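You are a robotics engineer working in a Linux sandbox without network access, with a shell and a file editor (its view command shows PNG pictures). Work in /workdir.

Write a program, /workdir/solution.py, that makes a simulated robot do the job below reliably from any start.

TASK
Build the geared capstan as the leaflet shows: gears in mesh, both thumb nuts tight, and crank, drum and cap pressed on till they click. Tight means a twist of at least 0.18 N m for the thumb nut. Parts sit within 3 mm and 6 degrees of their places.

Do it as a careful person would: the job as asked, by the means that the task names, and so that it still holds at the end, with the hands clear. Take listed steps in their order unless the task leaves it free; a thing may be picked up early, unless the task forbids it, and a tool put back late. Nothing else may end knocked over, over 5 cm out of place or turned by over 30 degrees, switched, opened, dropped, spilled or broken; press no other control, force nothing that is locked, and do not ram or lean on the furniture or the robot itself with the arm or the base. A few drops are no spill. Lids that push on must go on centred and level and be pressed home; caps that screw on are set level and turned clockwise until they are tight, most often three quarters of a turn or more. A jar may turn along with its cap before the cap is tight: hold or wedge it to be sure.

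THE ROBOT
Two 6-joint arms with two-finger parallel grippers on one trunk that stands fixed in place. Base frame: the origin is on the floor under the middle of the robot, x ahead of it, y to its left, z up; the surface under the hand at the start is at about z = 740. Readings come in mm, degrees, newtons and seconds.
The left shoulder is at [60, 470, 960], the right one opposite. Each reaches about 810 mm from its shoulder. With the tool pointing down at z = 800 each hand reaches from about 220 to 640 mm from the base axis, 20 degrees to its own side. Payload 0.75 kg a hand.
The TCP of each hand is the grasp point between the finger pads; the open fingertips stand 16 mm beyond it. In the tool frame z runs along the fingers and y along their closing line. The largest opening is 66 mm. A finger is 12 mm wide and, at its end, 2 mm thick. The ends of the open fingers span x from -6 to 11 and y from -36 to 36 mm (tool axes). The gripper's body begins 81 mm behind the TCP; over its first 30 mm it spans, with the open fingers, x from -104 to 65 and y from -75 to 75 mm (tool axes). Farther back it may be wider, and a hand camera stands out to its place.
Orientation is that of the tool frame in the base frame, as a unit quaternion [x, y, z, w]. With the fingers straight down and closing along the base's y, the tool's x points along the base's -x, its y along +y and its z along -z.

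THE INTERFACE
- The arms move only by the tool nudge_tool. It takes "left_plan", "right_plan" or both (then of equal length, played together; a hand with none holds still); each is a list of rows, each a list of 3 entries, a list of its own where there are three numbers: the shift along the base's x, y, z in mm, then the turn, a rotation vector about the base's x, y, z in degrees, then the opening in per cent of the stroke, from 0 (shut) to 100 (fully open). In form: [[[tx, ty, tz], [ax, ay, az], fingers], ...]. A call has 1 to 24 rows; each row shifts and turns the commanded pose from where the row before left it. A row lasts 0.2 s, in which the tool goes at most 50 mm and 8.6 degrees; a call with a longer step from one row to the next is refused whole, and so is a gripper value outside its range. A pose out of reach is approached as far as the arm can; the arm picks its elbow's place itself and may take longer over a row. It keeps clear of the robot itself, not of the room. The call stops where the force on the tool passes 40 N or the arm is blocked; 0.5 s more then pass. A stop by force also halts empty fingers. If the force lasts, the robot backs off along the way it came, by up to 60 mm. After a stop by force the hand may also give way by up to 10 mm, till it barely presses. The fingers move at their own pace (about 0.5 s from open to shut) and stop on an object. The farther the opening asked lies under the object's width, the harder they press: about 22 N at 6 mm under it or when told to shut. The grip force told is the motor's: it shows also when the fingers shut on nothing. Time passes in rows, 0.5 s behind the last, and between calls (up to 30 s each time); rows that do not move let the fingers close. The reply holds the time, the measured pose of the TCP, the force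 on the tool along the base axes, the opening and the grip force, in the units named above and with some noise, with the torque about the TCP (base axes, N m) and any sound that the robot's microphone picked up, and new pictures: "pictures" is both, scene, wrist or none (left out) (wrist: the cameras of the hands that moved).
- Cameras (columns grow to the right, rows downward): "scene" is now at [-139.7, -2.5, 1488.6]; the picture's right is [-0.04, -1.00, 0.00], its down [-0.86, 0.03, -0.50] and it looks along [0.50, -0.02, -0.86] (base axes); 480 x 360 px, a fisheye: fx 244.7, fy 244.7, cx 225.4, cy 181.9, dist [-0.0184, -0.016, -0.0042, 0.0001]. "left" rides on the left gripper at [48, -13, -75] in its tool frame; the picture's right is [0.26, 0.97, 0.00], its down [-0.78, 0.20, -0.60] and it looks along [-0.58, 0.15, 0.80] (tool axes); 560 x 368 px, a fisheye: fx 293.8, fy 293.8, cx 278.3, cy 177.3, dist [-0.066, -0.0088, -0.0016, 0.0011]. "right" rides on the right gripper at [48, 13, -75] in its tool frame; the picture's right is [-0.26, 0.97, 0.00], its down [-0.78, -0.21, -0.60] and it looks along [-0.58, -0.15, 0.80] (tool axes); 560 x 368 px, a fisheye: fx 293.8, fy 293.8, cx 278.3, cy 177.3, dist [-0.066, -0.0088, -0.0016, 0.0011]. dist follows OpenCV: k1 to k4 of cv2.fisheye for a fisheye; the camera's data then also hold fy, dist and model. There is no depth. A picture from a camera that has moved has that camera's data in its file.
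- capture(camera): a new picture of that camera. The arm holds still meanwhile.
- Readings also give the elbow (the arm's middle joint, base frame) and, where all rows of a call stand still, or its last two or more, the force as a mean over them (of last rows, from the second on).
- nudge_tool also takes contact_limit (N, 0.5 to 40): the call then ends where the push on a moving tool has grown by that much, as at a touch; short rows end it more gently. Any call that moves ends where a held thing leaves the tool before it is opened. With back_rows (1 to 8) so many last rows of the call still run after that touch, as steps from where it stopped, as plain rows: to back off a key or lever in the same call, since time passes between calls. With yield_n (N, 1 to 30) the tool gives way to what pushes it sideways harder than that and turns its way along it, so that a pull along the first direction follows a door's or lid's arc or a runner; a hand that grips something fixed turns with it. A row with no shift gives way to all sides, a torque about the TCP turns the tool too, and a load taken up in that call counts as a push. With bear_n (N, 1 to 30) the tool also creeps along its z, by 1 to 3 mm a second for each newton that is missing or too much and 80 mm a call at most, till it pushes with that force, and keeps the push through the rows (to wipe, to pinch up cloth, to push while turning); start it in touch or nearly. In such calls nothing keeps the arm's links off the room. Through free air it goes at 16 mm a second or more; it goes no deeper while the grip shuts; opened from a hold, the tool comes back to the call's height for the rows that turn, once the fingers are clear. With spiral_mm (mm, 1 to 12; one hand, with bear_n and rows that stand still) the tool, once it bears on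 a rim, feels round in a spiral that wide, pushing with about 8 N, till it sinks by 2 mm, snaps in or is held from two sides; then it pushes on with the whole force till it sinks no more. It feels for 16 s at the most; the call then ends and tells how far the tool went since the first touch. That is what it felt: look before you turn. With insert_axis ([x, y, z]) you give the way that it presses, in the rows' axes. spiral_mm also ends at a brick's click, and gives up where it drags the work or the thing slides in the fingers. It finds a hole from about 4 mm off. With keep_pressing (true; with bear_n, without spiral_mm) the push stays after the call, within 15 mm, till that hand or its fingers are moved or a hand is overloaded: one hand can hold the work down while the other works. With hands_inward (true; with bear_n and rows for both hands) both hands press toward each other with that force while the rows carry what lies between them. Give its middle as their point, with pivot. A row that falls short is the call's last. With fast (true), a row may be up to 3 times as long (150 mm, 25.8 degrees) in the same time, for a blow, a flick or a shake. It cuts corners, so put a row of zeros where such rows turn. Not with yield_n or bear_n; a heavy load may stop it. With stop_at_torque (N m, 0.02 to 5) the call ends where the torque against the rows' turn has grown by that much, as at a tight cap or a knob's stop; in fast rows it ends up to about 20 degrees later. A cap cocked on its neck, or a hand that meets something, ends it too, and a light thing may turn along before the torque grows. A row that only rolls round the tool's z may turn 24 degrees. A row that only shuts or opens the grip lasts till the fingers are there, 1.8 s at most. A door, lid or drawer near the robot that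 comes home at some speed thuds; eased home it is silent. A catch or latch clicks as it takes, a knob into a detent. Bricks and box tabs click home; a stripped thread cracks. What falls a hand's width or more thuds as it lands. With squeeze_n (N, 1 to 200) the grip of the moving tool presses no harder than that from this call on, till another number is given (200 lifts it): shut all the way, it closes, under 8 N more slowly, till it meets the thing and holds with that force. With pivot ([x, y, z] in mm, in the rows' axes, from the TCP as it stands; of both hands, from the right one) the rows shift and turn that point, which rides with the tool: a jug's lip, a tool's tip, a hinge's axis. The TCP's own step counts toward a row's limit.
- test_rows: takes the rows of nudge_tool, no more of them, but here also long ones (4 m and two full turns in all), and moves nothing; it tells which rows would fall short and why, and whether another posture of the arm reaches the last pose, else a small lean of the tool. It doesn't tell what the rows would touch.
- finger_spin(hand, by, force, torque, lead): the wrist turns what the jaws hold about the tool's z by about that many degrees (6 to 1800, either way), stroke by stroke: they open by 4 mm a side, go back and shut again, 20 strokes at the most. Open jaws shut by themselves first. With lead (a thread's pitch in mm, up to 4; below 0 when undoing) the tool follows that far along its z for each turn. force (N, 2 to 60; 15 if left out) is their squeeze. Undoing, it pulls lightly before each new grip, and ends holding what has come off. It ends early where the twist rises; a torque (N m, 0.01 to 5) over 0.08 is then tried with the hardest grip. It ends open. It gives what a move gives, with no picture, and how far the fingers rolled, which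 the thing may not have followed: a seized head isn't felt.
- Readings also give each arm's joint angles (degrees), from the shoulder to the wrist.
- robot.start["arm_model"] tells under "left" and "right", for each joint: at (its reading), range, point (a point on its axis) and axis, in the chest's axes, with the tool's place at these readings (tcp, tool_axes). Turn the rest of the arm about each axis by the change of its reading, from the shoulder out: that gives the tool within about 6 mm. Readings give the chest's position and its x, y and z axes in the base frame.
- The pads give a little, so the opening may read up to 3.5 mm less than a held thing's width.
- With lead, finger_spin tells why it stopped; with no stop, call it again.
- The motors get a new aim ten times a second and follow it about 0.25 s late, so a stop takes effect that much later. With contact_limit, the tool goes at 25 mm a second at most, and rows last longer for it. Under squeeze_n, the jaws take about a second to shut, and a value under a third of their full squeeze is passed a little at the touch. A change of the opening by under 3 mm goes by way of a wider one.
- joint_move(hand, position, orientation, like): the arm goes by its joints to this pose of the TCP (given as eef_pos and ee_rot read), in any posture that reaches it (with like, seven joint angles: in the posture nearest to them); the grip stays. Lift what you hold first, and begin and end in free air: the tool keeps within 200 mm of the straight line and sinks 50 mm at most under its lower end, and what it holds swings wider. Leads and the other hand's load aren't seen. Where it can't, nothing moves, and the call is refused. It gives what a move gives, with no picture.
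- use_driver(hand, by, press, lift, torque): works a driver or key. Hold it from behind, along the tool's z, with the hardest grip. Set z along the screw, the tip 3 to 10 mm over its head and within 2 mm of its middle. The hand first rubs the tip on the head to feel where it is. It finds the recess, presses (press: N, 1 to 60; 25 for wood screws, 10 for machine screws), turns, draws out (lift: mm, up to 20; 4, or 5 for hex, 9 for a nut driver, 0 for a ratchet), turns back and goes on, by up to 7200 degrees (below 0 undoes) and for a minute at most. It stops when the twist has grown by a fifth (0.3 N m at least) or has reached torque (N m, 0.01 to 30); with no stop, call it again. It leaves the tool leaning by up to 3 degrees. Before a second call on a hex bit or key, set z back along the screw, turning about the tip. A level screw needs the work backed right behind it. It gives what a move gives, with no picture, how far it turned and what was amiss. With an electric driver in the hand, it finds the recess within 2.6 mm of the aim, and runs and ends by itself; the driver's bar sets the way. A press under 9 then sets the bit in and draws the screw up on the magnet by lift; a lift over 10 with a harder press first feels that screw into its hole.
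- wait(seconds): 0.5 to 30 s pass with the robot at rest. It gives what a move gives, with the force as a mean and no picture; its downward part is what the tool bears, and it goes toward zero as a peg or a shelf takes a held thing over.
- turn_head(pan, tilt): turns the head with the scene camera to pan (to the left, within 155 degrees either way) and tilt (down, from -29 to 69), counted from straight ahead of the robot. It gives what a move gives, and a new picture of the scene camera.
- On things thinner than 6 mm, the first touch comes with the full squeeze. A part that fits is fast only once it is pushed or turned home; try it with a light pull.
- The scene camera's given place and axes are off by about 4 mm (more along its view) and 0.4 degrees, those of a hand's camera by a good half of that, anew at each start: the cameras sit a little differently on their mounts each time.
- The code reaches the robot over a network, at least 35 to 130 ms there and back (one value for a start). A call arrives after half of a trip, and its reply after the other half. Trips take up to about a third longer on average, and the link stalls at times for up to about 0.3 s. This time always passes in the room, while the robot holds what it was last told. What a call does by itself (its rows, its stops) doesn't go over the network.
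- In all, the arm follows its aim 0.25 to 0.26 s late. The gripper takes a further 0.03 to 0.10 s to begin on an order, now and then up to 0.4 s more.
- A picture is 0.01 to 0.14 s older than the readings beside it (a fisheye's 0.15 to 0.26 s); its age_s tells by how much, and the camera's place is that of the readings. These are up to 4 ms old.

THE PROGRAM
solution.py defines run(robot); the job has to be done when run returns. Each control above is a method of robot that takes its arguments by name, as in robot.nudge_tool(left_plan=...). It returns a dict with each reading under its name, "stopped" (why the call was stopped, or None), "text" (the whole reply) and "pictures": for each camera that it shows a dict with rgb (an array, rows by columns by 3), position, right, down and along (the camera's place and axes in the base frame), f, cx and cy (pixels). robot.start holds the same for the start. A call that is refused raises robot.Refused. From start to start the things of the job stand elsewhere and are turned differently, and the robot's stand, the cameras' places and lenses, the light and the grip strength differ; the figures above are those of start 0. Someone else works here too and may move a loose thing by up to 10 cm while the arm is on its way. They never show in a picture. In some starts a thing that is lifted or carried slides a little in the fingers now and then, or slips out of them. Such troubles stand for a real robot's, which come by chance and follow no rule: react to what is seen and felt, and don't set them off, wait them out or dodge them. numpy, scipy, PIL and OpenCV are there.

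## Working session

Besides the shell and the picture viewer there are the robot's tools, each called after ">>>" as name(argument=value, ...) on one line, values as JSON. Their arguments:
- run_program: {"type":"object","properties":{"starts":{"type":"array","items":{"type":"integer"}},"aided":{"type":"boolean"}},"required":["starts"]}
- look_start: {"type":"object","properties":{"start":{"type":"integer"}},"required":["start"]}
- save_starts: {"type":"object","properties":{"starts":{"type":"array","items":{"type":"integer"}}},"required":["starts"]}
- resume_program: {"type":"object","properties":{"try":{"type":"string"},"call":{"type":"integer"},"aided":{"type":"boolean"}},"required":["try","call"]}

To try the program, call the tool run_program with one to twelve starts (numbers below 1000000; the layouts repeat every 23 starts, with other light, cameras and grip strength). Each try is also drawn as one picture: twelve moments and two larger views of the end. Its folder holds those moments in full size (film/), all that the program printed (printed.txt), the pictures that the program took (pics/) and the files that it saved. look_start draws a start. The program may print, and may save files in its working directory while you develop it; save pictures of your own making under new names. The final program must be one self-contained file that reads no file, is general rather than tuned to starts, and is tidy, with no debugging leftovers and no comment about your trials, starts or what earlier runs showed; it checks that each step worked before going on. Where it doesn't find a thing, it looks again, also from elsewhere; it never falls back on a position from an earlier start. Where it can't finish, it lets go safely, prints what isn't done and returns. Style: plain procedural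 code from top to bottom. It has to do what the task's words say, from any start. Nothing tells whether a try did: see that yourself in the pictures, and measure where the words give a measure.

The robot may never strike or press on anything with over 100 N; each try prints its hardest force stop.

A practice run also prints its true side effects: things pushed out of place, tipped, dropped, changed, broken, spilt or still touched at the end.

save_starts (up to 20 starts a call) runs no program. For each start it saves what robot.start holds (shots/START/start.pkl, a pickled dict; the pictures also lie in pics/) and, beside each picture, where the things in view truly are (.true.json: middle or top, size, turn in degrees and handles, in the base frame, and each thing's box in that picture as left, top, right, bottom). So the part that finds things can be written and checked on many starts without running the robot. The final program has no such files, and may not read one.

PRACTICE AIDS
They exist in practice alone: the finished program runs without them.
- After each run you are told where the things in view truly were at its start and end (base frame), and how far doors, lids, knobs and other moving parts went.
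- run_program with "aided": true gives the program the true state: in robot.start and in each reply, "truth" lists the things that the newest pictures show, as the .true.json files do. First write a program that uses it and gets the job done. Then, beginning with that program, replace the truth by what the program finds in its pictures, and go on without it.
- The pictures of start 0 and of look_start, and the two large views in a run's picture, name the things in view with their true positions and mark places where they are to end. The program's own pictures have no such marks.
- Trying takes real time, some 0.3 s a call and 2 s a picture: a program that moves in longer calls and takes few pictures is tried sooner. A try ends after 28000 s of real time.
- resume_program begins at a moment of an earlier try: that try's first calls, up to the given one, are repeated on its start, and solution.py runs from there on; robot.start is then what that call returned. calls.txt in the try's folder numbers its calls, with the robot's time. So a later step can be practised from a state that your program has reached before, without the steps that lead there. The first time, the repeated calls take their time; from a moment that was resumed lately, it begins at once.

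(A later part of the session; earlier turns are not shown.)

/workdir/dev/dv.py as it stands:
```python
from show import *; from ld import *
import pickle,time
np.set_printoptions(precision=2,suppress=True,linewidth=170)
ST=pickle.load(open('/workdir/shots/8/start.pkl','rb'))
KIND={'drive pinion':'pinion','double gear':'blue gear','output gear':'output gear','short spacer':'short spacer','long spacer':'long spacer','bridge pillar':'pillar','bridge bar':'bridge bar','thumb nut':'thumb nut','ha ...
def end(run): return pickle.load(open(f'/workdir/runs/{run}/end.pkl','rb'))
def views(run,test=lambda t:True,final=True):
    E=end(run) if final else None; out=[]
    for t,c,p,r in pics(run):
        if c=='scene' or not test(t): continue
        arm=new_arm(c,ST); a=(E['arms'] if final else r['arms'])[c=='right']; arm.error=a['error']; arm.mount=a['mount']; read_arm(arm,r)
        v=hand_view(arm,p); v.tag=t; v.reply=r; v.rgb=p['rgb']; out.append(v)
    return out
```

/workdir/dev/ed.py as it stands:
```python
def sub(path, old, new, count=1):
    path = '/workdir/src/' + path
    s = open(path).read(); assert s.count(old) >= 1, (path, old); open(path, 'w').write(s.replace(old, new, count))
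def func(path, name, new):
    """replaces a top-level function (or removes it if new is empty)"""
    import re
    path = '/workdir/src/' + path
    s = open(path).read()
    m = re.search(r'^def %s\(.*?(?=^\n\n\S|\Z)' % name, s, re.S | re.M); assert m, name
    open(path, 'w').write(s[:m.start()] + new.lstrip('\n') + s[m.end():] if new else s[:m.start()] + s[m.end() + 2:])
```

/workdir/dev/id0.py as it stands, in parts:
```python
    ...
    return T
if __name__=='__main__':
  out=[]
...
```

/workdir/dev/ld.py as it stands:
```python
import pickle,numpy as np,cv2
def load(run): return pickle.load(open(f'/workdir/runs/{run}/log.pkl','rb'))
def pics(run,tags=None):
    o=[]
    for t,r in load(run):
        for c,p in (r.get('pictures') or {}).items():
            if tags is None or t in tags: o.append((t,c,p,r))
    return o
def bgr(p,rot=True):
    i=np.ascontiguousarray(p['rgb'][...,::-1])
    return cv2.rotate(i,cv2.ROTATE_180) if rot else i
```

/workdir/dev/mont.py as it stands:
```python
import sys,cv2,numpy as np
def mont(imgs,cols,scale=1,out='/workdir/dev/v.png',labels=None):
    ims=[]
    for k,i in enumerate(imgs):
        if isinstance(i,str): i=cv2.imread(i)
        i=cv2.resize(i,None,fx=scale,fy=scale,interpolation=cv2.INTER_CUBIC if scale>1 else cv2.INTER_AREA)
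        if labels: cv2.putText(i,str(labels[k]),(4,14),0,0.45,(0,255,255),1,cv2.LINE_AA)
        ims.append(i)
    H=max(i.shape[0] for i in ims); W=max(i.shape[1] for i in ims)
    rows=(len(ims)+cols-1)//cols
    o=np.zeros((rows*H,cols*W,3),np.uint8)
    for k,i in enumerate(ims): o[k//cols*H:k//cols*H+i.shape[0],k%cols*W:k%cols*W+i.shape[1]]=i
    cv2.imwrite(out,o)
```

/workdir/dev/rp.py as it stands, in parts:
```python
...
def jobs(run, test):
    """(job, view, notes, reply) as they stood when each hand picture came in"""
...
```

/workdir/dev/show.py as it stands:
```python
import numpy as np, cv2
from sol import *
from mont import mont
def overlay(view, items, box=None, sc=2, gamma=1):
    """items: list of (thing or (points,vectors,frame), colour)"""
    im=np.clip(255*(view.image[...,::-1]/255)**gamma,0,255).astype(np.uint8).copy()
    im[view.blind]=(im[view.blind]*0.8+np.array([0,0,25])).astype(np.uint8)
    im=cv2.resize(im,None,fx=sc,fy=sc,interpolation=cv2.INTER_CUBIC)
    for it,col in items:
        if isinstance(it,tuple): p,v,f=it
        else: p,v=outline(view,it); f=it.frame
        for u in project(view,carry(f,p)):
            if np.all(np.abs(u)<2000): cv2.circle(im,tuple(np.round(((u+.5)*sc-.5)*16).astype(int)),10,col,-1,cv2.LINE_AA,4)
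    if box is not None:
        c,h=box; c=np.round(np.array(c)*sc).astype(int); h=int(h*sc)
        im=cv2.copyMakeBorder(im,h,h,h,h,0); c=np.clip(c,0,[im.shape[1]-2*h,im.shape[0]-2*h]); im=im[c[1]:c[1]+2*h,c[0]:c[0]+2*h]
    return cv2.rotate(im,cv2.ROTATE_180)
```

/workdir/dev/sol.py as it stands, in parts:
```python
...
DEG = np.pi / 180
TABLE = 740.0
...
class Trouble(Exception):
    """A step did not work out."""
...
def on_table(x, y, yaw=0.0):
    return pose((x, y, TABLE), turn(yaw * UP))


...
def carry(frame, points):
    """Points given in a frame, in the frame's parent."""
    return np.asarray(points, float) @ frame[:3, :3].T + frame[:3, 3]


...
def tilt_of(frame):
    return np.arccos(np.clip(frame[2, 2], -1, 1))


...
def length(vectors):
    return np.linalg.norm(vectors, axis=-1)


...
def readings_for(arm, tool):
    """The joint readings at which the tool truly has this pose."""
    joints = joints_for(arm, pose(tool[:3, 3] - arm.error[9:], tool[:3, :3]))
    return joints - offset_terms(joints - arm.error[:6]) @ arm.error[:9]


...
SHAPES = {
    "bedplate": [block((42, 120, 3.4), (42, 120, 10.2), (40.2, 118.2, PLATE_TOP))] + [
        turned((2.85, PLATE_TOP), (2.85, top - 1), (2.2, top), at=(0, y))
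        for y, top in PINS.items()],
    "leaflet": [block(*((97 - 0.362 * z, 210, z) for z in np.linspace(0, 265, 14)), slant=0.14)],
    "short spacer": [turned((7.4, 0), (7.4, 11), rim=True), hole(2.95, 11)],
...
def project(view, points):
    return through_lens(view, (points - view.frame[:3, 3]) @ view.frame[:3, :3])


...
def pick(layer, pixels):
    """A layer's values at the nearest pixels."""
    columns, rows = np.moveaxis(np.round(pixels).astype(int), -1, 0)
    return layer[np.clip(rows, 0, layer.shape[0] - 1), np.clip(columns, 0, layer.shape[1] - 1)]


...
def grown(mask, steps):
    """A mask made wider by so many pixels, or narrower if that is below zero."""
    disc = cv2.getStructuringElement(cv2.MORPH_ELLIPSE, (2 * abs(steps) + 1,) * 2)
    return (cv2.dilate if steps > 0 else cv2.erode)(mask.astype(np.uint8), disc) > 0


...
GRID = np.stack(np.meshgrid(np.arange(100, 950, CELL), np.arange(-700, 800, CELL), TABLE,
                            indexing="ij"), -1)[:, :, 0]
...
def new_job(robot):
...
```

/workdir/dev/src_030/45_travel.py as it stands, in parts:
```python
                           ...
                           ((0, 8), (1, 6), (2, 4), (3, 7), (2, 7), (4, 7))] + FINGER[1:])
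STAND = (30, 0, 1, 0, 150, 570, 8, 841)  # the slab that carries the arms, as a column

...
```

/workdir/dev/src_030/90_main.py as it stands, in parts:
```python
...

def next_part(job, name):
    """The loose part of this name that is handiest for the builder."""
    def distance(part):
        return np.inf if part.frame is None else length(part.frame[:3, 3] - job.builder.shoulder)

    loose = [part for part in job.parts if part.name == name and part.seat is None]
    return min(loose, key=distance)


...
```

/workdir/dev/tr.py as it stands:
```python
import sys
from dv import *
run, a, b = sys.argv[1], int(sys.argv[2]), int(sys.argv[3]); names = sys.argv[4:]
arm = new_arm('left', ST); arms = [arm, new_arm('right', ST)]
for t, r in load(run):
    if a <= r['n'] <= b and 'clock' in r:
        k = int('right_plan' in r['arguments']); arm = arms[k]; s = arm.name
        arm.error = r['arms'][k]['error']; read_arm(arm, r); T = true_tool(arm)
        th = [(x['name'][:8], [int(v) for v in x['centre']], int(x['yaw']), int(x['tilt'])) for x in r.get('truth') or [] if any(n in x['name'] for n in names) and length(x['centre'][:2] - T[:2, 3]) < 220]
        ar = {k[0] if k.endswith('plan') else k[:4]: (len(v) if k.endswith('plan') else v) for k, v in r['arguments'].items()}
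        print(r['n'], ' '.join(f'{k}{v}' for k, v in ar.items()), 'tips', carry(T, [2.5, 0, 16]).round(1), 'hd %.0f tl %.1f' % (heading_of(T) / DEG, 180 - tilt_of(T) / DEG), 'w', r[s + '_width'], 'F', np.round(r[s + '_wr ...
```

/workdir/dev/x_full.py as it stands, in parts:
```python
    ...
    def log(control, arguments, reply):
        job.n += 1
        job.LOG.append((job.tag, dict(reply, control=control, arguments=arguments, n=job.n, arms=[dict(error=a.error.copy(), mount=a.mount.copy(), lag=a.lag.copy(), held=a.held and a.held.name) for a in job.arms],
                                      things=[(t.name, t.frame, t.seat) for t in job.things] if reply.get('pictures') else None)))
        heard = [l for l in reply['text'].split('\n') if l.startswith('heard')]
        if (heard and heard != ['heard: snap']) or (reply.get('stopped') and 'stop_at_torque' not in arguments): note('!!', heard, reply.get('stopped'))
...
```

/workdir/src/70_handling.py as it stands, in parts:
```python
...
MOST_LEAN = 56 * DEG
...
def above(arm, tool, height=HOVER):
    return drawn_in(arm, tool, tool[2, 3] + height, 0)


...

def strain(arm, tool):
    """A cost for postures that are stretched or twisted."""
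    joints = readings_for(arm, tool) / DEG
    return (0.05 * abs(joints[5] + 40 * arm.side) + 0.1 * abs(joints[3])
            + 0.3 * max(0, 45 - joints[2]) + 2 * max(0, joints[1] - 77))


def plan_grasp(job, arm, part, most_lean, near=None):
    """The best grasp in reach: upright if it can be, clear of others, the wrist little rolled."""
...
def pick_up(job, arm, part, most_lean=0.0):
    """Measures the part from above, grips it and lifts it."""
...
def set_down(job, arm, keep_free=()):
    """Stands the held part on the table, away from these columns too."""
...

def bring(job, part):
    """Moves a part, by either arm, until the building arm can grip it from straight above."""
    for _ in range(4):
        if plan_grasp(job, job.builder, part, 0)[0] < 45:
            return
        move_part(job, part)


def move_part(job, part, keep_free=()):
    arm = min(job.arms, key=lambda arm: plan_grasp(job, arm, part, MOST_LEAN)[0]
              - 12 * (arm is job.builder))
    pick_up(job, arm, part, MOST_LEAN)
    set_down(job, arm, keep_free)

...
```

```bash
cd /workdir/dev; grep -B8 -A6 "SETBACK" ../runs/031_start242/notes.txt | cut -c1-170; grep -E "set down|SETBACK|=====" ../runs/031_start243/notes.txt | cut -c1-120 | head -24; ls ../runs/031_start243/state* ../runs/031_start246/state*; cat > tm.py <<'E'
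"""top map of a checkpoint: tm.py run call"""
from dv import *
import sys
def state(run, n):
    class R: start = ST
    job = new_job(R); vars(job).update(pickle.load(open(f'/workdir/runs/{run}/state_{n}.pkl', 'rb'))); job.note = print; job.robot = None
    return job
def top(job, S=1.0, extra=()):
    W, H = int(1100 * S), int(700 * S)
    def px(p): return (int((600 - p[1]) * S), int((800 - p[0]) * S))
    im = np.full((H, W, 3), 255, np.uint8)
    for (x, y, _), t, c in zip(GRID.reshape(-1, 3), job.table.ravel(), job.clutter.ravel()):
        if t or c: cv2.rectangle(im, px((x + 2.5, y + 2.5)), px((x - 2.5, y - 2.5)), (0, 0, int(255 - min(c * 2, 200))) if c else (200, 225, 240), -1)
    for th in job.things:
        if th.frame is None: continue
        P = carry(th.frame, SHAPES[th.name][0].rings[0 if th.name != 'thumb nut' else -1])
        cv2.polylines(im, [np.array([px(p) for p in P])], True, (120, 60, 0), 1); cv2.putText(im, th.name[:8], px(th.frame[:3, 3]), 0, 0.35, (0, 0, 0))
    for a in job.arms:
        for r in (590, 720): cv2.circle(im, px(a.shoulder), int(r * S), (0, 160, 0), 1)
    for p in extra: cv2.circle(im, px(p), 2, (255, 0, 255), -1)
    return im
if __name__ == '__main__':
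    ims = [top(state(*a.split(':')), 0.9) for a in sys.argv[1:]]
    cv2.imwrite('v.png', np.vstack(ims))
E
```

```text
[75] dragging [12.34  8.15  0.16] 5.5
[76] dragging [11.95  8.34  0.07] 5.5
[77] dragging [6.59 7.45 0.1 ] 5.5
[83] plate 0.95 0.91 994.84 [-4.05  1.36 -0.25 -0.24  0.01  2.17]
[83] ===== short spacer 195.7
[83] checkpoint
[85] hover short spacer 0.92 0.84 [ 2.84 -3.77 -0.07]
[90] !! [] stopped in row 1 (left hand): the force on the tool passed its limit at 40 N (the readings are from after the stop); the commanded pose is now the measured one
[90] SETBACK the left arm was stopped: stopped in row 1 (left hand): the force on the tool passed its limit at 40 N (the readings are from after the stop); the commanded 
[93] plate 0.96 0.92 981.02 [-0.04 -0.41 -0.07 -0.02 -0.11  0.03]
[96] hover short spacer 0.94 0.87 [-0.08  0.07 -0.03]
[100] at grasp short spacer 0.85 0.79 [ 0.46 -0.38 -0.52] [-1.41 -0.06 -1.29  0.1   0.26 -0.36]
[101] width 13.6
[105] held short spacer 0.73 [-0.33  0.04  1.47  0.05  2.74  0.16]
[105] plate 0.92 0.82 591.61 [ 0.36 -0.37 -0.52 -0.05  0.11 -0.12]
[83] ===== short spacer 189.5
[108] ===== long spacer 222.7
[130] ===== pinion 255.8
[142] set down pinion [549.47 240.06 740.07] 0.04 1.5
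[164] ===== blue gear 304.0
[184] ===== yellow gear 332.2
[187] SETBACK the yellow gear is not where it was
[214] set down yellow gear [483.93 -71.63 740.27] 0.43 1.5
[235] set down yellow gear [ 273.32 -171.51  741.08] 0.35 5
[254] set down yellow gear [ 269.76 -170.33  740.9 ] 0.07 5
[271] set down yellow gear [ 269.29 -170.24  741.06] 0.16 5
[275] SETBACK the left hand has no way to grip the yellow gear
[293] set down yellow gear [ 270.03 -169.57  740.94] 0.14 5
[311] set down yellow gear [ 269.95 -170.13  741.07] 0.24 5
[328] set down yellow gear [ 270.2  -169.39  740.99] 0.42 5
[345] set down yellow gear [ 270.5  -169.8   741.08] 0.24 5
[349] SETBACK the left hand has no way to grip the yellow gear
[366] set down yellow gear [ 270.06 -170.05  740.99] 0.12 5
[384] set down yellow gear [ 270.67 -169.91  741.02] 0.4 5
[399] set down yellow gear [ 270.53 -169.99  740.7 ] 0.2 2.5
[415] set down yellow gear [ 270.32 -169.12  740.73] 0.19 2.5
[419] SETBACK the left hand has no way to grip the yellow gear
[436] set down yellow gear [ 271.66 -168.14  740.79] 0.28 5
[453] set down yellow gear [ 269.79 -169.25  740.98] 0.02 5
../runs/031_start243/state_108.pkl
../runs/031_start243/state_130.pkl
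../runs/031_start243/state_164.pkl
../runs/031_start243/state_184.pkl
../runs/031_start243/state_65.pkl
../runs/031_start243/state_83.pkl
../runs/031_start246/state_104.pkl
../runs/031_start246/state_130.pkl
../runs/031_start246/state_151.pkl
../runs/031_start246/state_175.pkl
../runs/031_start246/state_231.pkl
../runs/031_start246/state_273.pkl
../runs/031_start246/state_297.pkl
../runs/031_start246/state_319.pkl
../runs/031_start246/state_62.pkl
../runs/031_start246/state_78.pkl
```

```bash
cd /workdir/dev; python3 tm.py 031_start243:184 031_start246:319;  python3 tr.py 031_start242 84 91 spacer output leaflet bedplate | cut -c1-260; python3 - <<'E'
from ld import *
np.set_printoptions(precision=2,suppress=True,linewidth=170)
for t,r in load('031_start242'):
    if 85<=r['n']<=90: print(r['n'], r['left_joint angles'], r['left_wrist_force'], r['left_moment'], np.round(np.sum([x[0]+x[1] for x in r['arguments']['left_plan']],0),1), np.round(r['arms'][0]['lag']*57.3,2))
E
```

```text
84 l21 tips [581.2 180.4 783. ] hd 70 tl 0.1 w 34.8 F [ 0 -1  2] ('output g', [606, 119, 755], 105, 0) ('short sp', [588, 178, 745], -19, 0) ('capstan ', [435, 113, 775], -96, 0) ('capstan ', [766, 134, 873], -88, 0) 
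85 l1 pictwrist tips [580.9 180.5 781.5] hd 70 tl 0.2 w 34.8 F [-3  1  3] ('output g', [606, 119, 755], 105, 0) ('short sp', [588, 178, 745], -19, 0) ('capstan ', [435, 113, 775], -96, 0) ('capstan ', [766, 134, 873], -88, 0) 
86 l1 tips [585.5 176.2 767.6] hd 70 tl 1.1 w 34.8 F [2 0 3] ('output g', [606, 119, 755], 105, 0) ('short sp', [588, 178, 745], -19, 0) ('capstan ', [435, 113, 775], -96, 0) ('capstan ', [766, 134, 873], -88, 0) 
87 l3 tips [585.2 178.1 753. ] hd 70 tl 0.7 w 34.8 F [-29  15   6] ('output g', [606, 119, 755], 105, 0) ('short sp', [588, 178, 745], -19, 0) ('capstan ', [435, 113, 775], -96, 0) ('capstan ', [766, 134, 873], -88, 0) 
88 l1 tips [580.7 180.9 738. ] hd 70 tl 0.4 w 34.5 F [11 -6  8] ('output g', [606, 119, 755], 105, 0) ('short sp', [588, 178, 745], -19, 0) ('capstan ', [435, 113, 775], -96, 0) ('capstan ', [766, 134, 873], -88, 0) 
89 l1 tips [580.6 178.7 745.6] hd 69 tl 0.3 w 34.8 F [-25  15   6] ('output g', [606, 119, 755], 105, 0) ('short sp', [588, 178, 745], -19, 0) ('capstan ', [435, 113, 775], -96, 0) ('capstan ', [766, 134, 873], -88, 0) 
90 l1 tips [585.3 176.8 754.2] hd 70 tl 0.7 w 34.8 F [-1  0 -1] ('output g', [606, 119, 755], 105, 0) ('short sp', [588, 178, 745], -19, 0) ('capstan ', [435, 113, 775], -96, 0) ('capstan ', [766, 134, 873], -88, 0) stopped in row 1 (left hand): 
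91 l8 tips [576.8 181.9 813. ] hd 70 tl 0.1 w 34.8 F [ 21 -12  -2] ('output g', [606, 119, 755], 105, 0) ('short sp', [588, 178, 745], -19, 0) ('capstan ', [766, 134, 873], -88, 0) ('capstan ', [435, 113, 775], -96, 0) 
85 [28.0, 63.7, 0.0, 33.8, 3.2, 79.7, 95.3] [-2.9, 0.6, 2.9] [-0.02, 0.09, 0.01] [0. 0. 0. 0. 0. 0.] [ 0.32  0.53  1.04 -0.12 -0.43 -0.29]
86 [28.3, 65.4, 0.0, 33.1, 2.9, 77.4, 95.4] [2.0, -0.3, 2.7] [-0.02, 0.05, -0.11] [  3.2  -8.9 -14.2  -0.   -1.1  -0.7] [ 0.32  0.53  1.04 -0.12 -0.43 -0.29]
87 [28.0, 67.1, 0.0, 32.5, 3.4, 76.9, 95.0] [-28.7, 15.2, 6.5] [0.0, -0.1, 0.1] [  1.4   6.2 -23.7   0.    0.8   0. ] [-0.25  1.04 -0.55  0.1   0.02 -0.31]
88 [28.0, 67.7, 0.0, 34.3, 3.2, 75.5, 95.1] [10.8, -5.5, 8.0] [0.1, -0.04, 0.11] [ -8.3  -3.  -12.6   0.6   1.2  -0.6] [ 0.25  1.08 -0.32 -0.06 -0.42  0.27]
89 [28.2, 67.4, 0.0, 33.4, 3.2, 76.6, 94.8] [-25.4, 14.6, 6.3] [0.02, -0.07, 0.17] [ 3.5 -2.9  8.3 -0.4 -0.7 -0.1] [-0.3   0.91  0.11 -0.13  0.01  0.3 ]
90 [28.1, 67.1, 0.0, 32.2, 3.2, 77.1, 95.2] [-1.0, 0.0, -1.1] [-0.09, -0.06, 0.13] [ 4.7  5.7 -2.1 -0.1 -0.1  1.7] [-0.27  1.04 -0.67 -0.11  0.14  0.19]
```

View /workdir/dev/v.png

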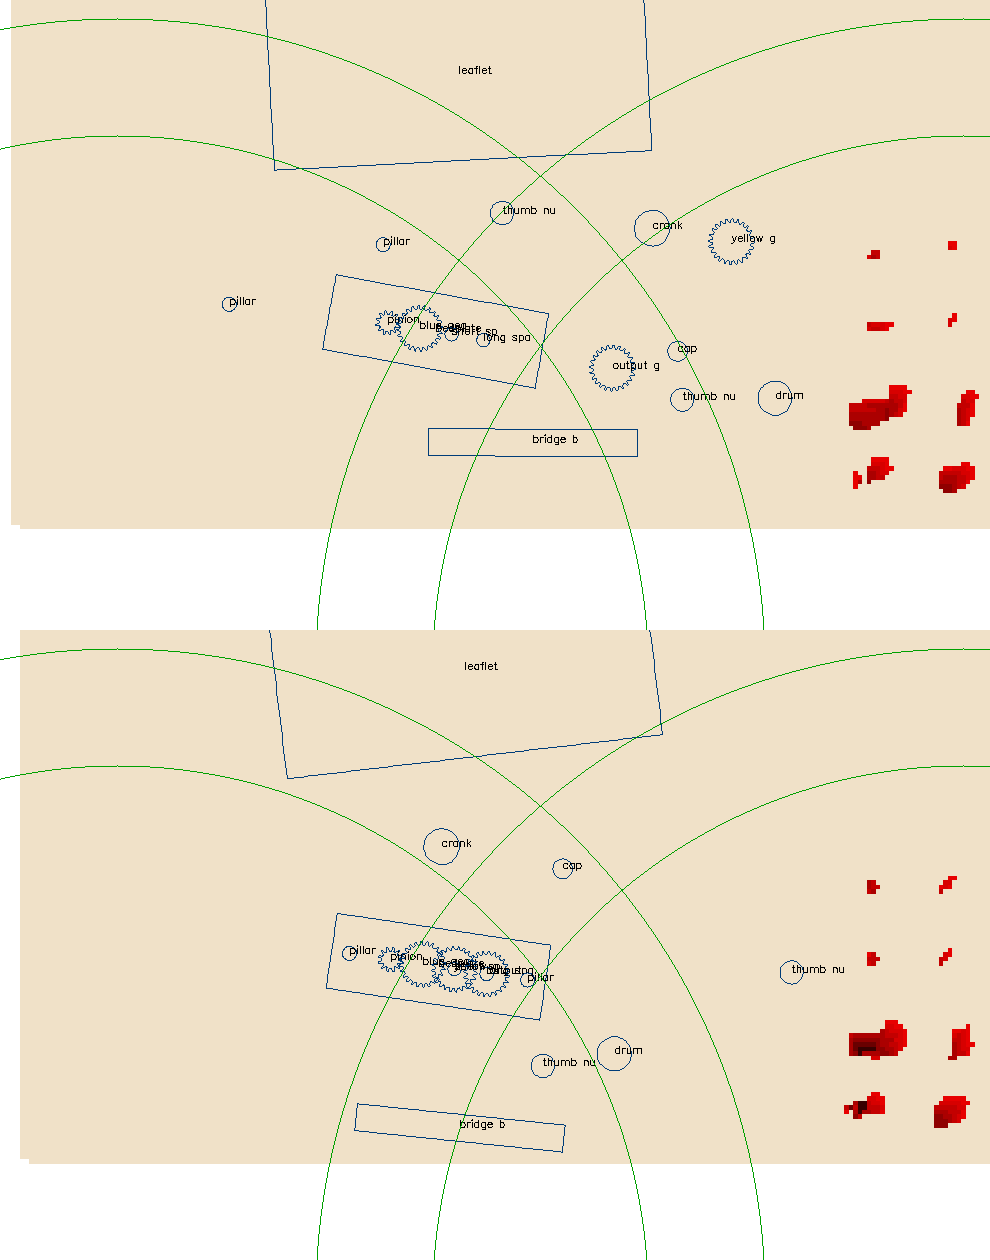

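```bash
cd /workdir/dev; cat show.py | head -30; cat > slab.py <<'E'
from rp import *
from mont import mont
ims=[]
for run in ['031_start246','029_start147','031_start243']:
    c=[]
    for job,v,N,r in jobs(run, lambda t,n: True):
        P=np.array([[180,y,841] for y in np.arange(-500,500,10.)]); px=project(v,P)
        loc=(P-v.frame[:3,3])@v.frame[:3,:3]
        ok=(loc[:,2]>0.3*length(loc))&(px[:,0]>5)&(px[:,0]<555)&(px[:,1]>5)&(px[:,1]<363)&~pick(v.blind,px)
        if ok.sum()>12: c.append((v,r,ok.sum()))
    c.sort(key=lambda x:x[0].frame[0,3])
    for v,r,k in [c[i] for i in (0,len(c)//2,-1)]:
        im=np.ascontiguousarray(np.clip(v.image*1.5,0,255).astype(np.uint8)[...,::-1])
        for (x,z),col in (((180,841),(0,0,255)),((180,811),(0,255,0))):
            P=np.array([[x,y,z] for y in np.arange(-500,500,10.)]); loc=(P-v.frame[:3,3])@v.frame[:3,:3]
            for p in project(v,P)[loc[:,2]>0.3*length(loc)]: cv2.circle(im,(int(p[0]),int(p[1])),1,col,-1)
        cv2.putText(im,str(v.frame[:3,3].round()),(5,20),0,0.5,(0,255,255)); ims.append(im)
mont(ims,3,0.8)
E
python3 slab.py
```

```text
import numpy as np, cv2
from sol import *
from mont import mont
def overlay(view, items, box=None, sc=2, gamma=1):
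    """items: list of (thing or (points,vectors,frame), colour)"""
    im=np.clip(255*(view.image[...,::-1]/255)**gamma,0,255).astype(np.uint8).copy()
    im[view.blind]=(im[view.blind]*0.8+np.array([0,0,25])).astype(np.uint8)
    im=cv2.resize(im,None,fx=sc,fy=sc,interpolation=cv2.INTER_CUBIC)
    for it,col in items:
        if isinstance(it,tuple): p,v,f=it
        else: p,v=outline(view,it); f=it.frame
        for u in project(view,carry(f,p)):
            if np.all(np.abs(u)<2000): cv2.circle(im,tuple(np.round(((u+.5)*sc-.5)*16).astype(int)),10,col,-1,cv2.LINE_AA,4)
    if box is not None:
        c,h=box; c=np.round(np.array(c)*sc).astype(int); h=int(h*sc)
        im=cv2.copyMakeBorder(im,h,h,h,h,0); c=np.clip(c,0,[im.shape[1]-2*h,im.shape[0]-2*h]); im=im[c[1]:c[1]+2*h,c[0]:c[0]+2*h]
    return cv2.rotate(im,cv2.ROTATE_180)
```

View /workdir/dev/v.png

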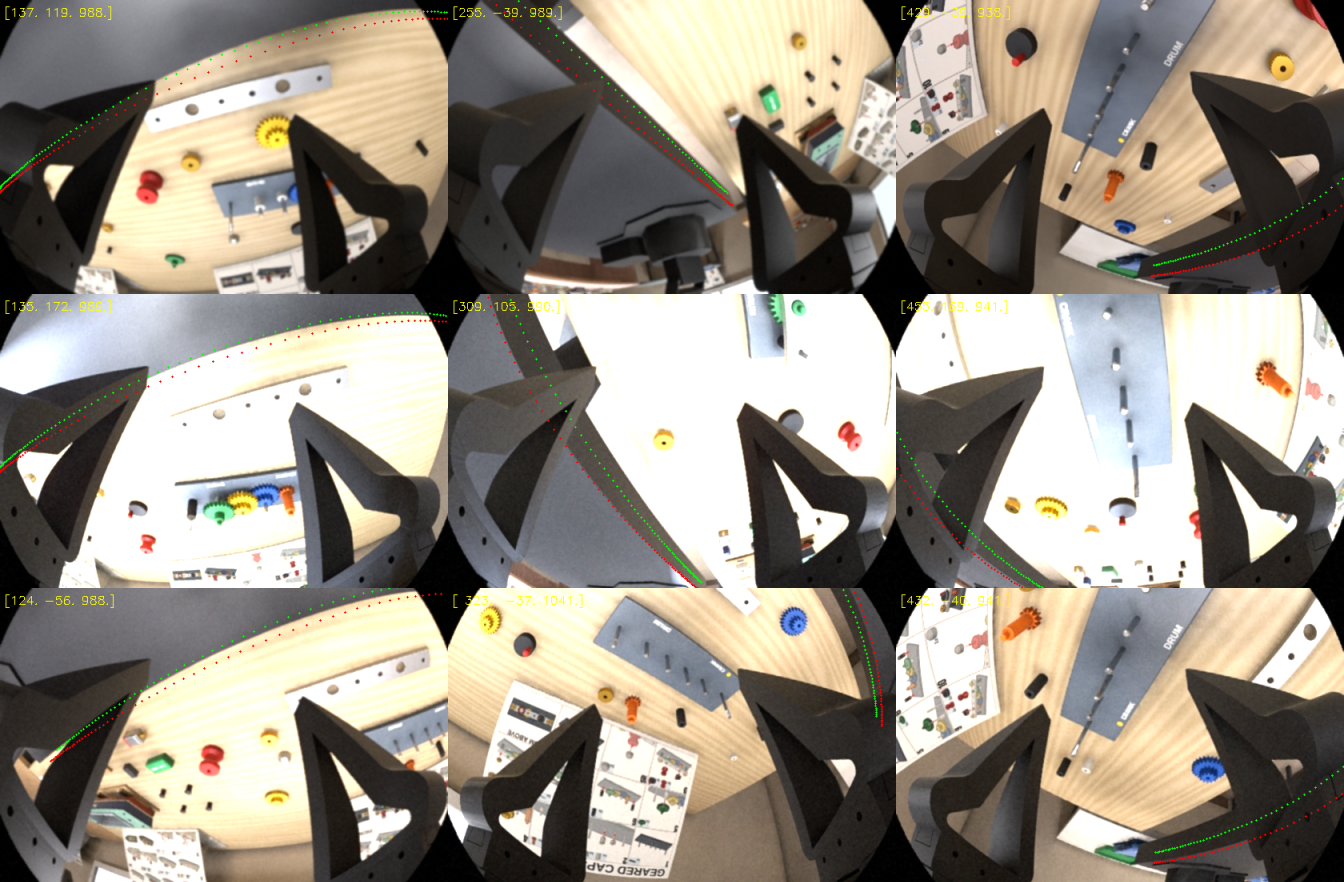

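```bash
cd /workdir/dev; cat > slab2.py <<'E'
from rp import *
xs=np.arange(150,200,2.); zs=np.arange(780,870,2.)
for run in ['031_start246','029_start147','031_start243','029_start148','028_start126']:
    S=np.zeros((2,len(xs),len(zs))); C=np.zeros(2)
    for job,v,N,r in jobs(run, lambda t,n: True):
        if r['n']<35: continue
        P=np.array([[180,y,841] for y in np.arange(-400,400,10.)]); px=project(v,P)
        loc=(P-v.frame[:3,3])@v.frame[:3,:3]
        ok=(loc[:,2]>0.6*length(loc))&(length(loc)<330)&(px[:,0]>25)&(px[:,0]<535)&(px[:,1]>25)&(px[:,1]<343)&~pick(grown(v.blind,15),px)
        if ok.sum()<6: continue
        g=cv2.GaussianBlur(np.log(v.image.mean(-1)+8),(0,0),1.0); G=np.minimum(np.hypot(cv2.Sobel(g,cv2.CV_32F,1,0),cv2.Sobel(g,cv2.CV_32F,0,1)),0.5)
        k=int(v.frame[0,3]>200); C[k]+=1
        for i,x in enumerate(xs):
            for j,z in enumerate(zs):
                S[k,i,j]+=pick(G,project(v,P[ok]*[0,1,0]+[x,0,z])).mean()
    S/=np.maximum(C,1)[:,None,None]; T=S.sum(0); i,j=np.unravel_index(T.argmax(),T.shape); print(run,C,xs[i],zs[j],S[:,i,j])
    cv2.imwrite('v2.png',cv2.resize((np.vstack([S[0]/max(S[0].max(),1e-9),S[1]/S[1].max()])*255).astype(np.uint8),None,fx=10,fy=10,interpolation=0))
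E
python3 slab2.py
```

```text
031_start246 [3. 2.] 172.0 834.0 [0.33 0.43]
029_start147 [4. 7.] 176.0 834.0 [0.5  0.49]
031_start243 [2. 1.] 188.0 794.0 [0.42 0.47]
029_start148 [1. 4.] 186.0 794.0 [0.5  0.37]
028_start126 [0. 2.] 194.0 806.0 [0.   0.49]
```

```bash
cd /workdir/dev && python3 - <<'E'
from ed import *
sub('45_travel.py','STAND = (30, 0, 1, 0, 150, 570, 8, 841)','STAND = (25, 0, 1, 0, 150, 570, 5, 833)')
func('70_handling.py','strain','''
def strain(arm, tool):
    """A cost for postures that are twisted, or stretched so that friction reads as a great force."""
    joints = readings_for(arm, tool) / DEG
    return (0.05 * abs(joints[5] + 40 * arm.side) + 0.1 * abs(joints[3])
            + np.interp(joints[2], (18, 38, 43, 48), (100, 45, 8, 0)) + 2 * max(0, joints[1] - 77))
'''.replace('"""A cost for postures that are twisted, or stretched so that friction reads as a great force."""','"""A cost for postures that are twisted, or so stretched that friction reads as a blow."""'))
func('70_handling.py','bring','''
def bring(job, part):
    """Moves a part, by either arm, until the building arm can grip it from straight above."""
    favour = 12
    for _ in range(5):
        if plan_grasp(job, job.builder, part, 0)[0] < 45:
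            return
        before = distance_from(job.builder.shoulder, part)
        if not move_part(job, part, favour=favour):
            make_room(job, part)
        elif distance_from(job.builder.shoulder, part) > before - 30:
            favour = 200
''')
func('70_handling.py','move_part','''
def distance_from(place, part):
    return np.inf if part.frame is None else length(part.frame[:3, 3] - place)


def move_part(job, part, keep_free=(), favour=12):
    """Moves a part by the arm that grips it best, the builder being favoured; False if none can."""
    costs = [plan_grasp(job, arm, part, MOST_LEAN)[0] - favour * (arm is job.builder)
             for arm in job.arms]
    if min(costs) == np.inf:
        return False
    arm = job.arms[np.argmin(costs)]
    pick_up(job, arm, part, MOST_LEAN)
    set_down(job, arm, keep_free)
    return True


def make_room(job, part):
    """Moves the nearest loose neighbour that can be gripped well away from a part."""
    place = part.frame[:3, 3]
    others = [other for other in job.parts
              if other is not part and other.seat is None and distance_from(place, other) < 150]
    for other in sorted(others, key=lambda other: distance_from(place, other)):
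        if move_part(job, other, [(*place[:2], 1, 0, 0, 0, 70, TABLE + 1)]):
            return
    raise Trouble(f"neither hand has a way to grip the {part.name}")
''')
func('90_main.py','next_part','''
def next_part(job, name):
    """The loose part of this name that is handiest for the builder."""
    loose = [part for part in job.parts if part.name == name and part.seat is None]
    return min(loose, key=lambda part: distance_from(job.builder.shoulder, part))
''')
E
cd /workdir; dev/build.sh dev/x_common.py dev/x_full.py; cd dev; python3 - <<'E'
from tm import *
job=state('031_start246',319); bar=[p for p in job.parts if p.name=='bridge bar'][0]
print(plan_grasp(job,job.builder,bar,0)[0], plan_grasp(job,job.arms[1],bar,0)[0])
job=state('031_start242',83); p=job.parts[0]
for ml in (0,MOST_LEAN):
    c,t=plan_grasp(job,job.builder,p,ml); print(c, 180-tilt_of(t)/DEG, readings_for(job.builder,t)/DEG)
for d in range(560,740,15):
    p.frame=on_table(60+d*np.cos(-0.9),470+d*np.sin(-0.9)); job.things=[p]; job.clutter*=0
    for name in ('short spacer','yellow gear'):
        p.name=name; c,t=plan_grasp(job,job.builder,p,MOST_LEAN); print(d,name,round(c,1), None if t is None else (round(180-tilt_of(t)/DEG), readings_for(job.builder,t).round(2)/DEG), round(plan_grasp(job,job.builder,p,0)[0],1))
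E
grep -h "hover cap" ../runs/02[6-9]*/notes.txt | awk '{printf "%s/%s ", $4, $5}'
```

```text
31.585885648629652 108.28098762841906
80.8402750586525 0.0 [ -28.07   76.53   26.99   -3.02   73.62 -145.34]
14.558712517409905 11.999999999999972 [-28.14  65.78  49.4   -3.23  50.     4.71]
560 short spacer 4.0 (4, array([-51.57,  65.32,  49.27,   0.  ,  59.59, -40.68])) 6.4
560 yellow gear 4.3 (4, array([-51.57,  64.17,  49.85,  -0.  ,  60.16, -34.95])) 6.8
575 short spacer 8.6 (8, array([-52.71,  65.89,  48.7 ,   2.29,  56.15, -32.09])) 46.8
575 yellow gear 8.4 (8, array([-52.71,  65.32,  48.13,   2.86,  57.87, -37.24])) 47.1
590 short spacer 13.1 (12, array([-52.71,  65.89,  49.27,   2.86,  51.57, -22.92])) 75.7
590 yellow gear 13.9 (12, array([-51.57,  64.17,  50.42,  -1.15,  50.42,  -4.58])) 75.9
605 short spacer 17.3 (16, array([-53.29,  66.46,  48.13,   5.16,  48.13, -24.64])) inf
605 yellow gear 17.7 (16, array([-51.57,  64.74,  49.85,  -0.  ,  46.41,  -5.73])) inf
620 short spacer 21.7 (20, array([-52.14,  66.46,  48.7 ,   3.44,  42.4 , -13.75])) inf
620 yellow gear 21.8 (20, array([-51.57,  65.89,  49.27,   0.57,  42.4 ,  -6.3 ])) inf
635 short spacer 25.8 (24, array([-52.71,  67.61,  48.13,   5.73,  38.39, -15.47])) inf
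635 yellow gear 25.8 (24, array([-52.14,  66.46,  48.7 ,   1.72,  38.39,  -7.45])) inf
650 short spacer 30.1 (28, array([-50.99,  68.18,  48.13,  -1.15,  32.66,   0.  ])) inf
650 yellow gear 30.0 (28, array([-52.14,  67.61,  48.13,   3.44,  34.38,  -8.59])) inf
665 short spacer 35.5 (32, array([-50.99,  69.33,  46.98,  -0.57,  28.65,  -0.  ])) inf
665 yellow gear 36.0 (32, array([-52.14,  68.75,  46.98,   5.16,  30.37, -10.31])) inf
680 short spacer 41.8 (36, array([-51.57,  71.05,  45.84,   0.  ,  24.64,  -0.57])) inf
680 yellow gear 42.4 (40, array([-52.71,  68.75,  50.42,  12.03,  18.91, -17.19])) inf
695 short spacer 48.9 (40, array([-51.57,  72.77,  43.54,   1.15,  20.63,  -1.72])) inf
695 yellow gear 46.6 (44, array([-52.71,  71.05,  48.13,  17.19,  15.47, -21.77])) inf
710 short spacer 58.5 (48, array([-54.43,  75.06,  44.12,  36.67,  15.47, -44.69])) inf
710 yellow gear 70.5 (44, array([-52.71,  74.48,  40.68,  13.75,  18.91, -17.76])) inf
725 short spacer 104.2 (48, array([-48.7 ,  77.92,  37.24, -27.5 ,  16.04,  34.38])) inf
725 yellow gear 96.6 (48, array([-52.71,  76.78,  37.82,  17.76,  16.04, -22.35])) inf
0.88/0.79 0.6/0.54 0.4/0.35 0.39/0.35 0.49/0.44 0.55/0.5 0.0/0.0 0.34/0.31 0.48/0.43 0.63/0.56 0.37/0.34 0.51/0.46 0.42/0.32 0.37/0.31 0.3/0.27 0.52/0.47 0.49/0.44 0.29/0.25 0.75/0.65 0.62/0.56 0.4/0.35 0.6/0.54 0.77/0.69 0.66/0.59 
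```

>>> run_program(starts=[243,246,242,231], aided=true)

```text
start 243: the program ran to its end; ended at 1375 s after 831 calls; force stops 0; side effects: none; picture: runs/032_start243/film.png
truly, at the start (base frame, mm): drive pinion middle [554.0, 95.0, 766.0], turned -169.0 degrees; double gear middle [265.0, 190.0, 750.0], turned -146.0 degrees; double gear middle [535.0, -209.0, 750.0], turned -10.0 degrees; output gear middle [392.0, -79.0, 755.0], turned -114.0 degrees; long spacer middle [419.0, 313.0, 751.0], turned -5.0 degrees; bridge pillar middle [525.0, 179.0, 757.0], turned -117.0 degrees; bridge pillar middle [457.0, 349.0, 757.0], turned 6.0 degrees; bridge bar middle [307.0, 9.0, 744.0], turned 91.0 degrees; thumb nut middle [563.0, 47.0, 747.0], turned 177.0 degrees; thumb nut middle [358.0, -156.0, 747.0], turned 94.0 degrees; hand crank middle [548.0, -121.0, 754.0], turned 100.0 degrees; capstan drum middle [361.0, -259.0, 763.0], turned -79.0 degrees; drum cap middle [412.0, -150.0, 748.0], turned -142.0 degrees; capstan bedplate middle [445.0, 100.0, 775.0], turned -90.0 degrees; launch motor middle [270.0, -361.0, 750.0], turned -96.0 degrees; launch battery middle [345.0, -370.0, 750.0], turned -86.0 degrees
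truly, at the end (base frame, mm): drive pinion middle [433.0, 173.0, 778.0], turned 89.0 degrees; double gear middle [426.0, 138.0, 762.0], turned 118.0 degrees; double gear middle [419.0, 102.0, 773.0], turned 177.0 degrees; output gear middle [412.0, 67.0, 789.0], turned -46.0 degrees; bridge pillar middle [403.0, 22.0, 769.0], turned 132.0 degrees; bridge bar middle [422.0, 121.0, 790.0], turned 79.0 degrees; thumb nut middle [442.0, 218.0, 802.0], turned -6.0 degrees; thumb nut middle [403.0, 22.0, 802.0], turned 14.0 degrees; hand crank middle [433.0, 173.0, 812.0], turned 17.0 degrees; capstan drum middle [412.0, 67.0, 820.0], turned -126.0 degrees; drum cap middle [412.0, 67.0, 844.0], turned 152.0 degrees; steering servo middle [265.0, -450.0, 753.0], turned -82.0 degrees; launch motor middle [270.0, -361.0, 750.0], turned -96.0 degrees; trim weight middle [345.0, -465.0, 748.0], turned -95.0 degrees; launch battery middle [345.0, -370.0, 750.0], turned -86.0 degrees; deck bollard middle [440.0, -450.0, 750.0], turned -90.0 degrees
built

start 246: the program ran to its end; ended at 1270 s after 718 calls; force stops 0; side effects: none; picture: runs/032_start246/film.png
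truly, at the start (base frame, mm): drive pinion middle [386.0, 273.0, 766.0], turned -55.0 degrees; double gear middle [298.0, 458.0, 750.0], turned -129.0 degrees; double gear middle [422.0, -137.0, 750.0], turned 66.0 degrees; output gear middle [598.0, -203.0, 755.0], turned 85.0 degrees; short spacer middle [251.0, 340.0, 745.0], turned -56.0 degrees; long spacer middle [594.0, 287.0, 751.0], turned 152.0 degrees; bridge pillar middle [452.0, 388.0, 757.0], turned 136.0 degrees; bridge pillar middle [371.0, 178.0, 757.0], turned 89.0 degrees; bridge bar middle [252.0, 87.0, 744.0], turned -96.0 degrees; thumb nut middle [427.0, -282.0, 747.0], turned 39.0 degrees; thumb nut middle [320.0, -5.0, 747.0], turned -115.0 degrees; hand crank middle [564.0, 111.0, 754.0], turned 134.0 degrees; capstan drum middle [333.0, -84.0, 763.0], turned -122.0 degrees; drum cap middle [540.0, -24.0, 748.0], turned -20.0 degrees; capstan bedplate middle [445.0, 100.0, 775.0], turned -90.0 degrees; launch battery middle [345.0, -370.0, 750.0], turned -86.0 degrees
truly, at the end (base frame, mm): drive pinion middle [433.0, 172.0, 778.0], turned -147.0 degrees; double gear middle [426.0, 136.0, 762.0], turned 84.0 degrees; double gear middle [419.0, 101.0, 773.0], turned 19.0 degrees; output gear middle [412.0, 66.0, 789.0], turned 46.0 degrees; bridge pillar middle [403.0, 21.0, 769.0], turned -1.0 degrees; bridge bar middle [422.0, 119.0, 790.0], turned -101.0 degrees; thumb nut middle [403.0, 20.0, 802.0], turned -20.0 degrees; thumb nut middle [442.0, 217.0, 802.0], turned 148.0 degrees; hand crank middle [433.0, 172.0, 812.0], turned -3.0 degrees; capstan drum middle [412.0, 66.0, 820.0], turned 171.0 degrees; drum cap middle [412.0, 66.0, 844.0], turned -57.0 degrees; steering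 servo middle [265.0, -450.0, 753.0], turned -82.0 degrees; launch motor middle [270.0, -361.0, 750.0], turned -96.0 degrees; trim weight middle [345.0, -465.0, 748.0], turned -95.0 degrees; launch battery middle [345.0, -370.0, 750.0], turned -86.0 degrees; deck bollard middle [440.0, -450.0, 750.0], turned -90.0 degrees
Setback: the yellow gear is not where it was.
built

start 242: the program ran to its end; ended at 1352 s after 776 calls; force stops 0; side effects: none; picture: runs/032_start242/film.png
truly, at the start (base frame, mm): drive pinion middle [405.0, 324.0, 766.0], turned 120.0 degrees; double gear middle [342.0, 482.0, 750.0], turned 79.0 degrees; double gear middle [522.0, -232.0, 750.0], turned 74.0 degrees; output gear middle [606.0, 119.0, 755.0], turned 105.0 degrees; short spacer middle [588.0, 178.0, 745.0], turned -19.0 degrees; long spacer middle [594.0, 470.0, 751.0], turned 0.0 degrees; bridge pillar middle [347.0, 362.0, 757.0], turned 111.0 degrees; bridge pillar middle [368.0, 36.0, 757.0], turned -100.0 degrees; bridge bar middle [320.0, 194.0, 744.0], turned -84.0 degrees; thumb nut middle [348.0, -155.0, 747.0], turned -56.0 degrees; thumb nut middle [365.0, -10.0, 747.0], turned -176.0 degrees; hand crank middle [415.0, -85.0, 754.0], turned 180.0 degrees; capstan drum middle [370.0, -259.0, 763.0], turned -104.0 degrees; drum cap middle [574.0, -31.0, 748.0], turned -4.0 degrees; capstan bedplate middle [445.0, 100.0, 775.0], turned -90.0 degrees; launch battery middle [345.0, -370.0, 750.0], turned -86.0 degrees
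truly, at the end (base frame, mm): double gear middle [426.0, 138.0, 762.0], turned -79.0 degrees; double gear middle [421.0, 102.0, 773.0], turned 29.0 degrees; output gear middle [416.0, 67.0, 789.0], turned 5.0 degrees; bridge pillar middle [409.0, 21.0, 769.0], turned 173.0 degrees; bridge bar middle [423.0, 121.0, 790.0], turned -98.0 degrees; thumb nut middle [410.0, 21.0, 802.0], turned -163.0 degrees; thumb nut middle [438.0, 219.0, 802.0], turned 50.0 degrees; hand crank middle [431.0, 174.0, 812.0], turned 106.0 degrees; capstan drum middle [416.0, 67.0, 820.0], turned -156.0 degrees; drum cap middle [416.0, 67.0, 844.0], turned -137.0 degrees; steering servo middle [265.0, -450.0, 753.0], turned -82.0 degrees; launch motor middle [271.0, -360.0, 750.0], turned -96.0 degrees; trim weight middle [345.0, -465.0, 748.0], turned -95.0 degrees; launch battery middle [345.0, -370.0, 750.0], turned -86.0 degrees; deck bollard middle [440.0, -450.0, 750.0], turned -90.0 degrees; deck bollard middle [440.0, -370.0, 750.0], turned -90.0 degrees
Setback: the output gear is not where it was.
built

start 231: the program ran to its end; ended at 1322 s after 778 calls; force stops 0; side effects: none; picture: runs/032_start231/film.png
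truly, at the start (base frame, mm): drive pinion middle [469.0, 331.0, 766.0], turned -40.0 degrees; double gear middle [673.0, 385.0, 750.0], turned 44.0 degrees; double gear middle [635.0, -294.0, 750.0], turned -172.0 degrees; output gear middle [525.0, -263.0, 755.0], turned -122.0 degrees; short spacer middle [294.0, 252.0, 745.0], turned -142.0 degrees; long spacer middle [352.0, 81.0, 751.0], turned -167.0 degrees; bridge pillar middle [319.0, 359.0, 757.0], turned -46.0 degrees; bridge pillar middle [585.0, 211.0, 757.0], turned -158.0 degrees; bridge bar middle [288.0, 84.0, 744.0], turned -95.0 degrees; thumb nut middle [253.0, -188.0, 747.0], turned -63.0 degrees; thumb nut middle [537.0, -133.0, 747.0], turned -94.0 degrees; hand crank middle [464.0, -115.0, 754.0], turned -147.0 degrees; capstan drum middle [593.0, 74.0, 763.0], turned 38.0 degrees; drum cap middle [553.0, -56.0, 748.0], turned -59.0 degrees; capstan bedplate middle [445.0, 100.0, 775.0], turned -90.0 degrees; launch motor middle [271.0, -360.0, 750.0], turned -96.0 degrees
truly, at the end (base frame, mm): drive pinion middle [438.0, 177.0, 778.0], turned -171.0 degrees; double gear middle [432.0, 141.0, 762.0], turned -78.0 degrees; double gear middle [425.0, 106.0, 773.0], turned 35.0 degrees; output gear middle [419.0, 70.0, 789.0], turned 89.0 degrees; bridge pillar middle [411.0, 25.0, 769.0], turned 89.0 degrees; bridge bar middle [429.0, 124.0, 790.0], turned -100.0 degrees; thumb nut middle [447.0, 222.0, 802.0], turned -32.0 degrees; thumb nut middle [411.0, 25.0, 802.0], turned -164.0 degrees; hand crank middle [438.0, 177.0, 812.0], turned 147.0 degrees; capstan drum middle [419.0, 70.0, 820.0], turned 17.0 degrees; drum cap middle [419.0, 70.0, 844.0], turned -100.0 degrees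; steering servo middle [265.0, -450.0, 753.0], turned -82.0 degrees; launch motor middle [271.0, -360.0, 750.0], turned -96.0 degrees; trim weight middle [345.0, -465.0, 748.0], turned -95.0 degrees; launch battery middle [345.0, -370.0, 750.0], turned -86.0 degrees; deck bollard middle [440.0, -450.0, 750.0], turned -90.0 degrees
built
```

```bash
cd /workdir/dev; python3 - <<'E'
import glob,json,re,cv2,numpy as np
from mont import mont
F=sorted(glob.glob('/workdir/runs/030_start231/pics/*_*.png'))
F=[f for f in F if int(f.split('/')[-1][:3])>685]
sel=[]
for f in F:
    j=json.load(open(f[:-4]+'.json')); p=j.get('position') or j.get('camera',{}).get('position')
    print(f.split('/')[-1], np.round(p), end='; ')
    if p[2]<900: sel.append(f)
mont([cv2.rotate(cv2.imread(f),cv2.ROTATE_180) for f in sel[:9]],3,0.8,labels=[f.split('/')[-1] for f in sel])
E
```

```text
689_left.png [266.   1. 880.]; 692_left.png [265.   3. 837.]; 696_left.png [436. 234. 921.]; 703_left.png [436. 233. 935.]; 706_left.png [529. 104. 872.]; 710_left.png [528. 103. 830.]; 714_left.png [485. 279. 856.]; 721_left.png [512. 224. 898.]; 724_left.png [514. 226. 856.]; 729_left.png [419. 123. 943.]; 736_left.png [421. 123. 957.]; 739_right.png [480. -73. 859.]; 744_left.png [350. 130. 969.]; 746_left.png [411. 105. 991.]; 748_left.png [368.  57. 989.]; 750_left.png [302. -22. 986.]; 752_left.png [530. 183. 991.]; 755_right.png [481. -74. 858.]; 759_left.png [348. 128. 972.]; 761_left.png [411. 108. 990.]; 763_left.png [366.  57. 990.]; 765_left.png [304. -23. 989.]; 767_left.png [528. 184. 988.]; 771_right.png [480. -73. 860.]; 778_right.png [480. -72. 816.]; 780_right.png [480. -68. 815.]; 784_right.png [249. -36. 840.]; 792_left.png [273.   2. 880.]; 799_left.png [269.   7. 835.]; 805_left.png [272.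   7. 836.]; 809_left.png [421. 130. 960.]; 817_left.png [419. 132. 973.]; 
```

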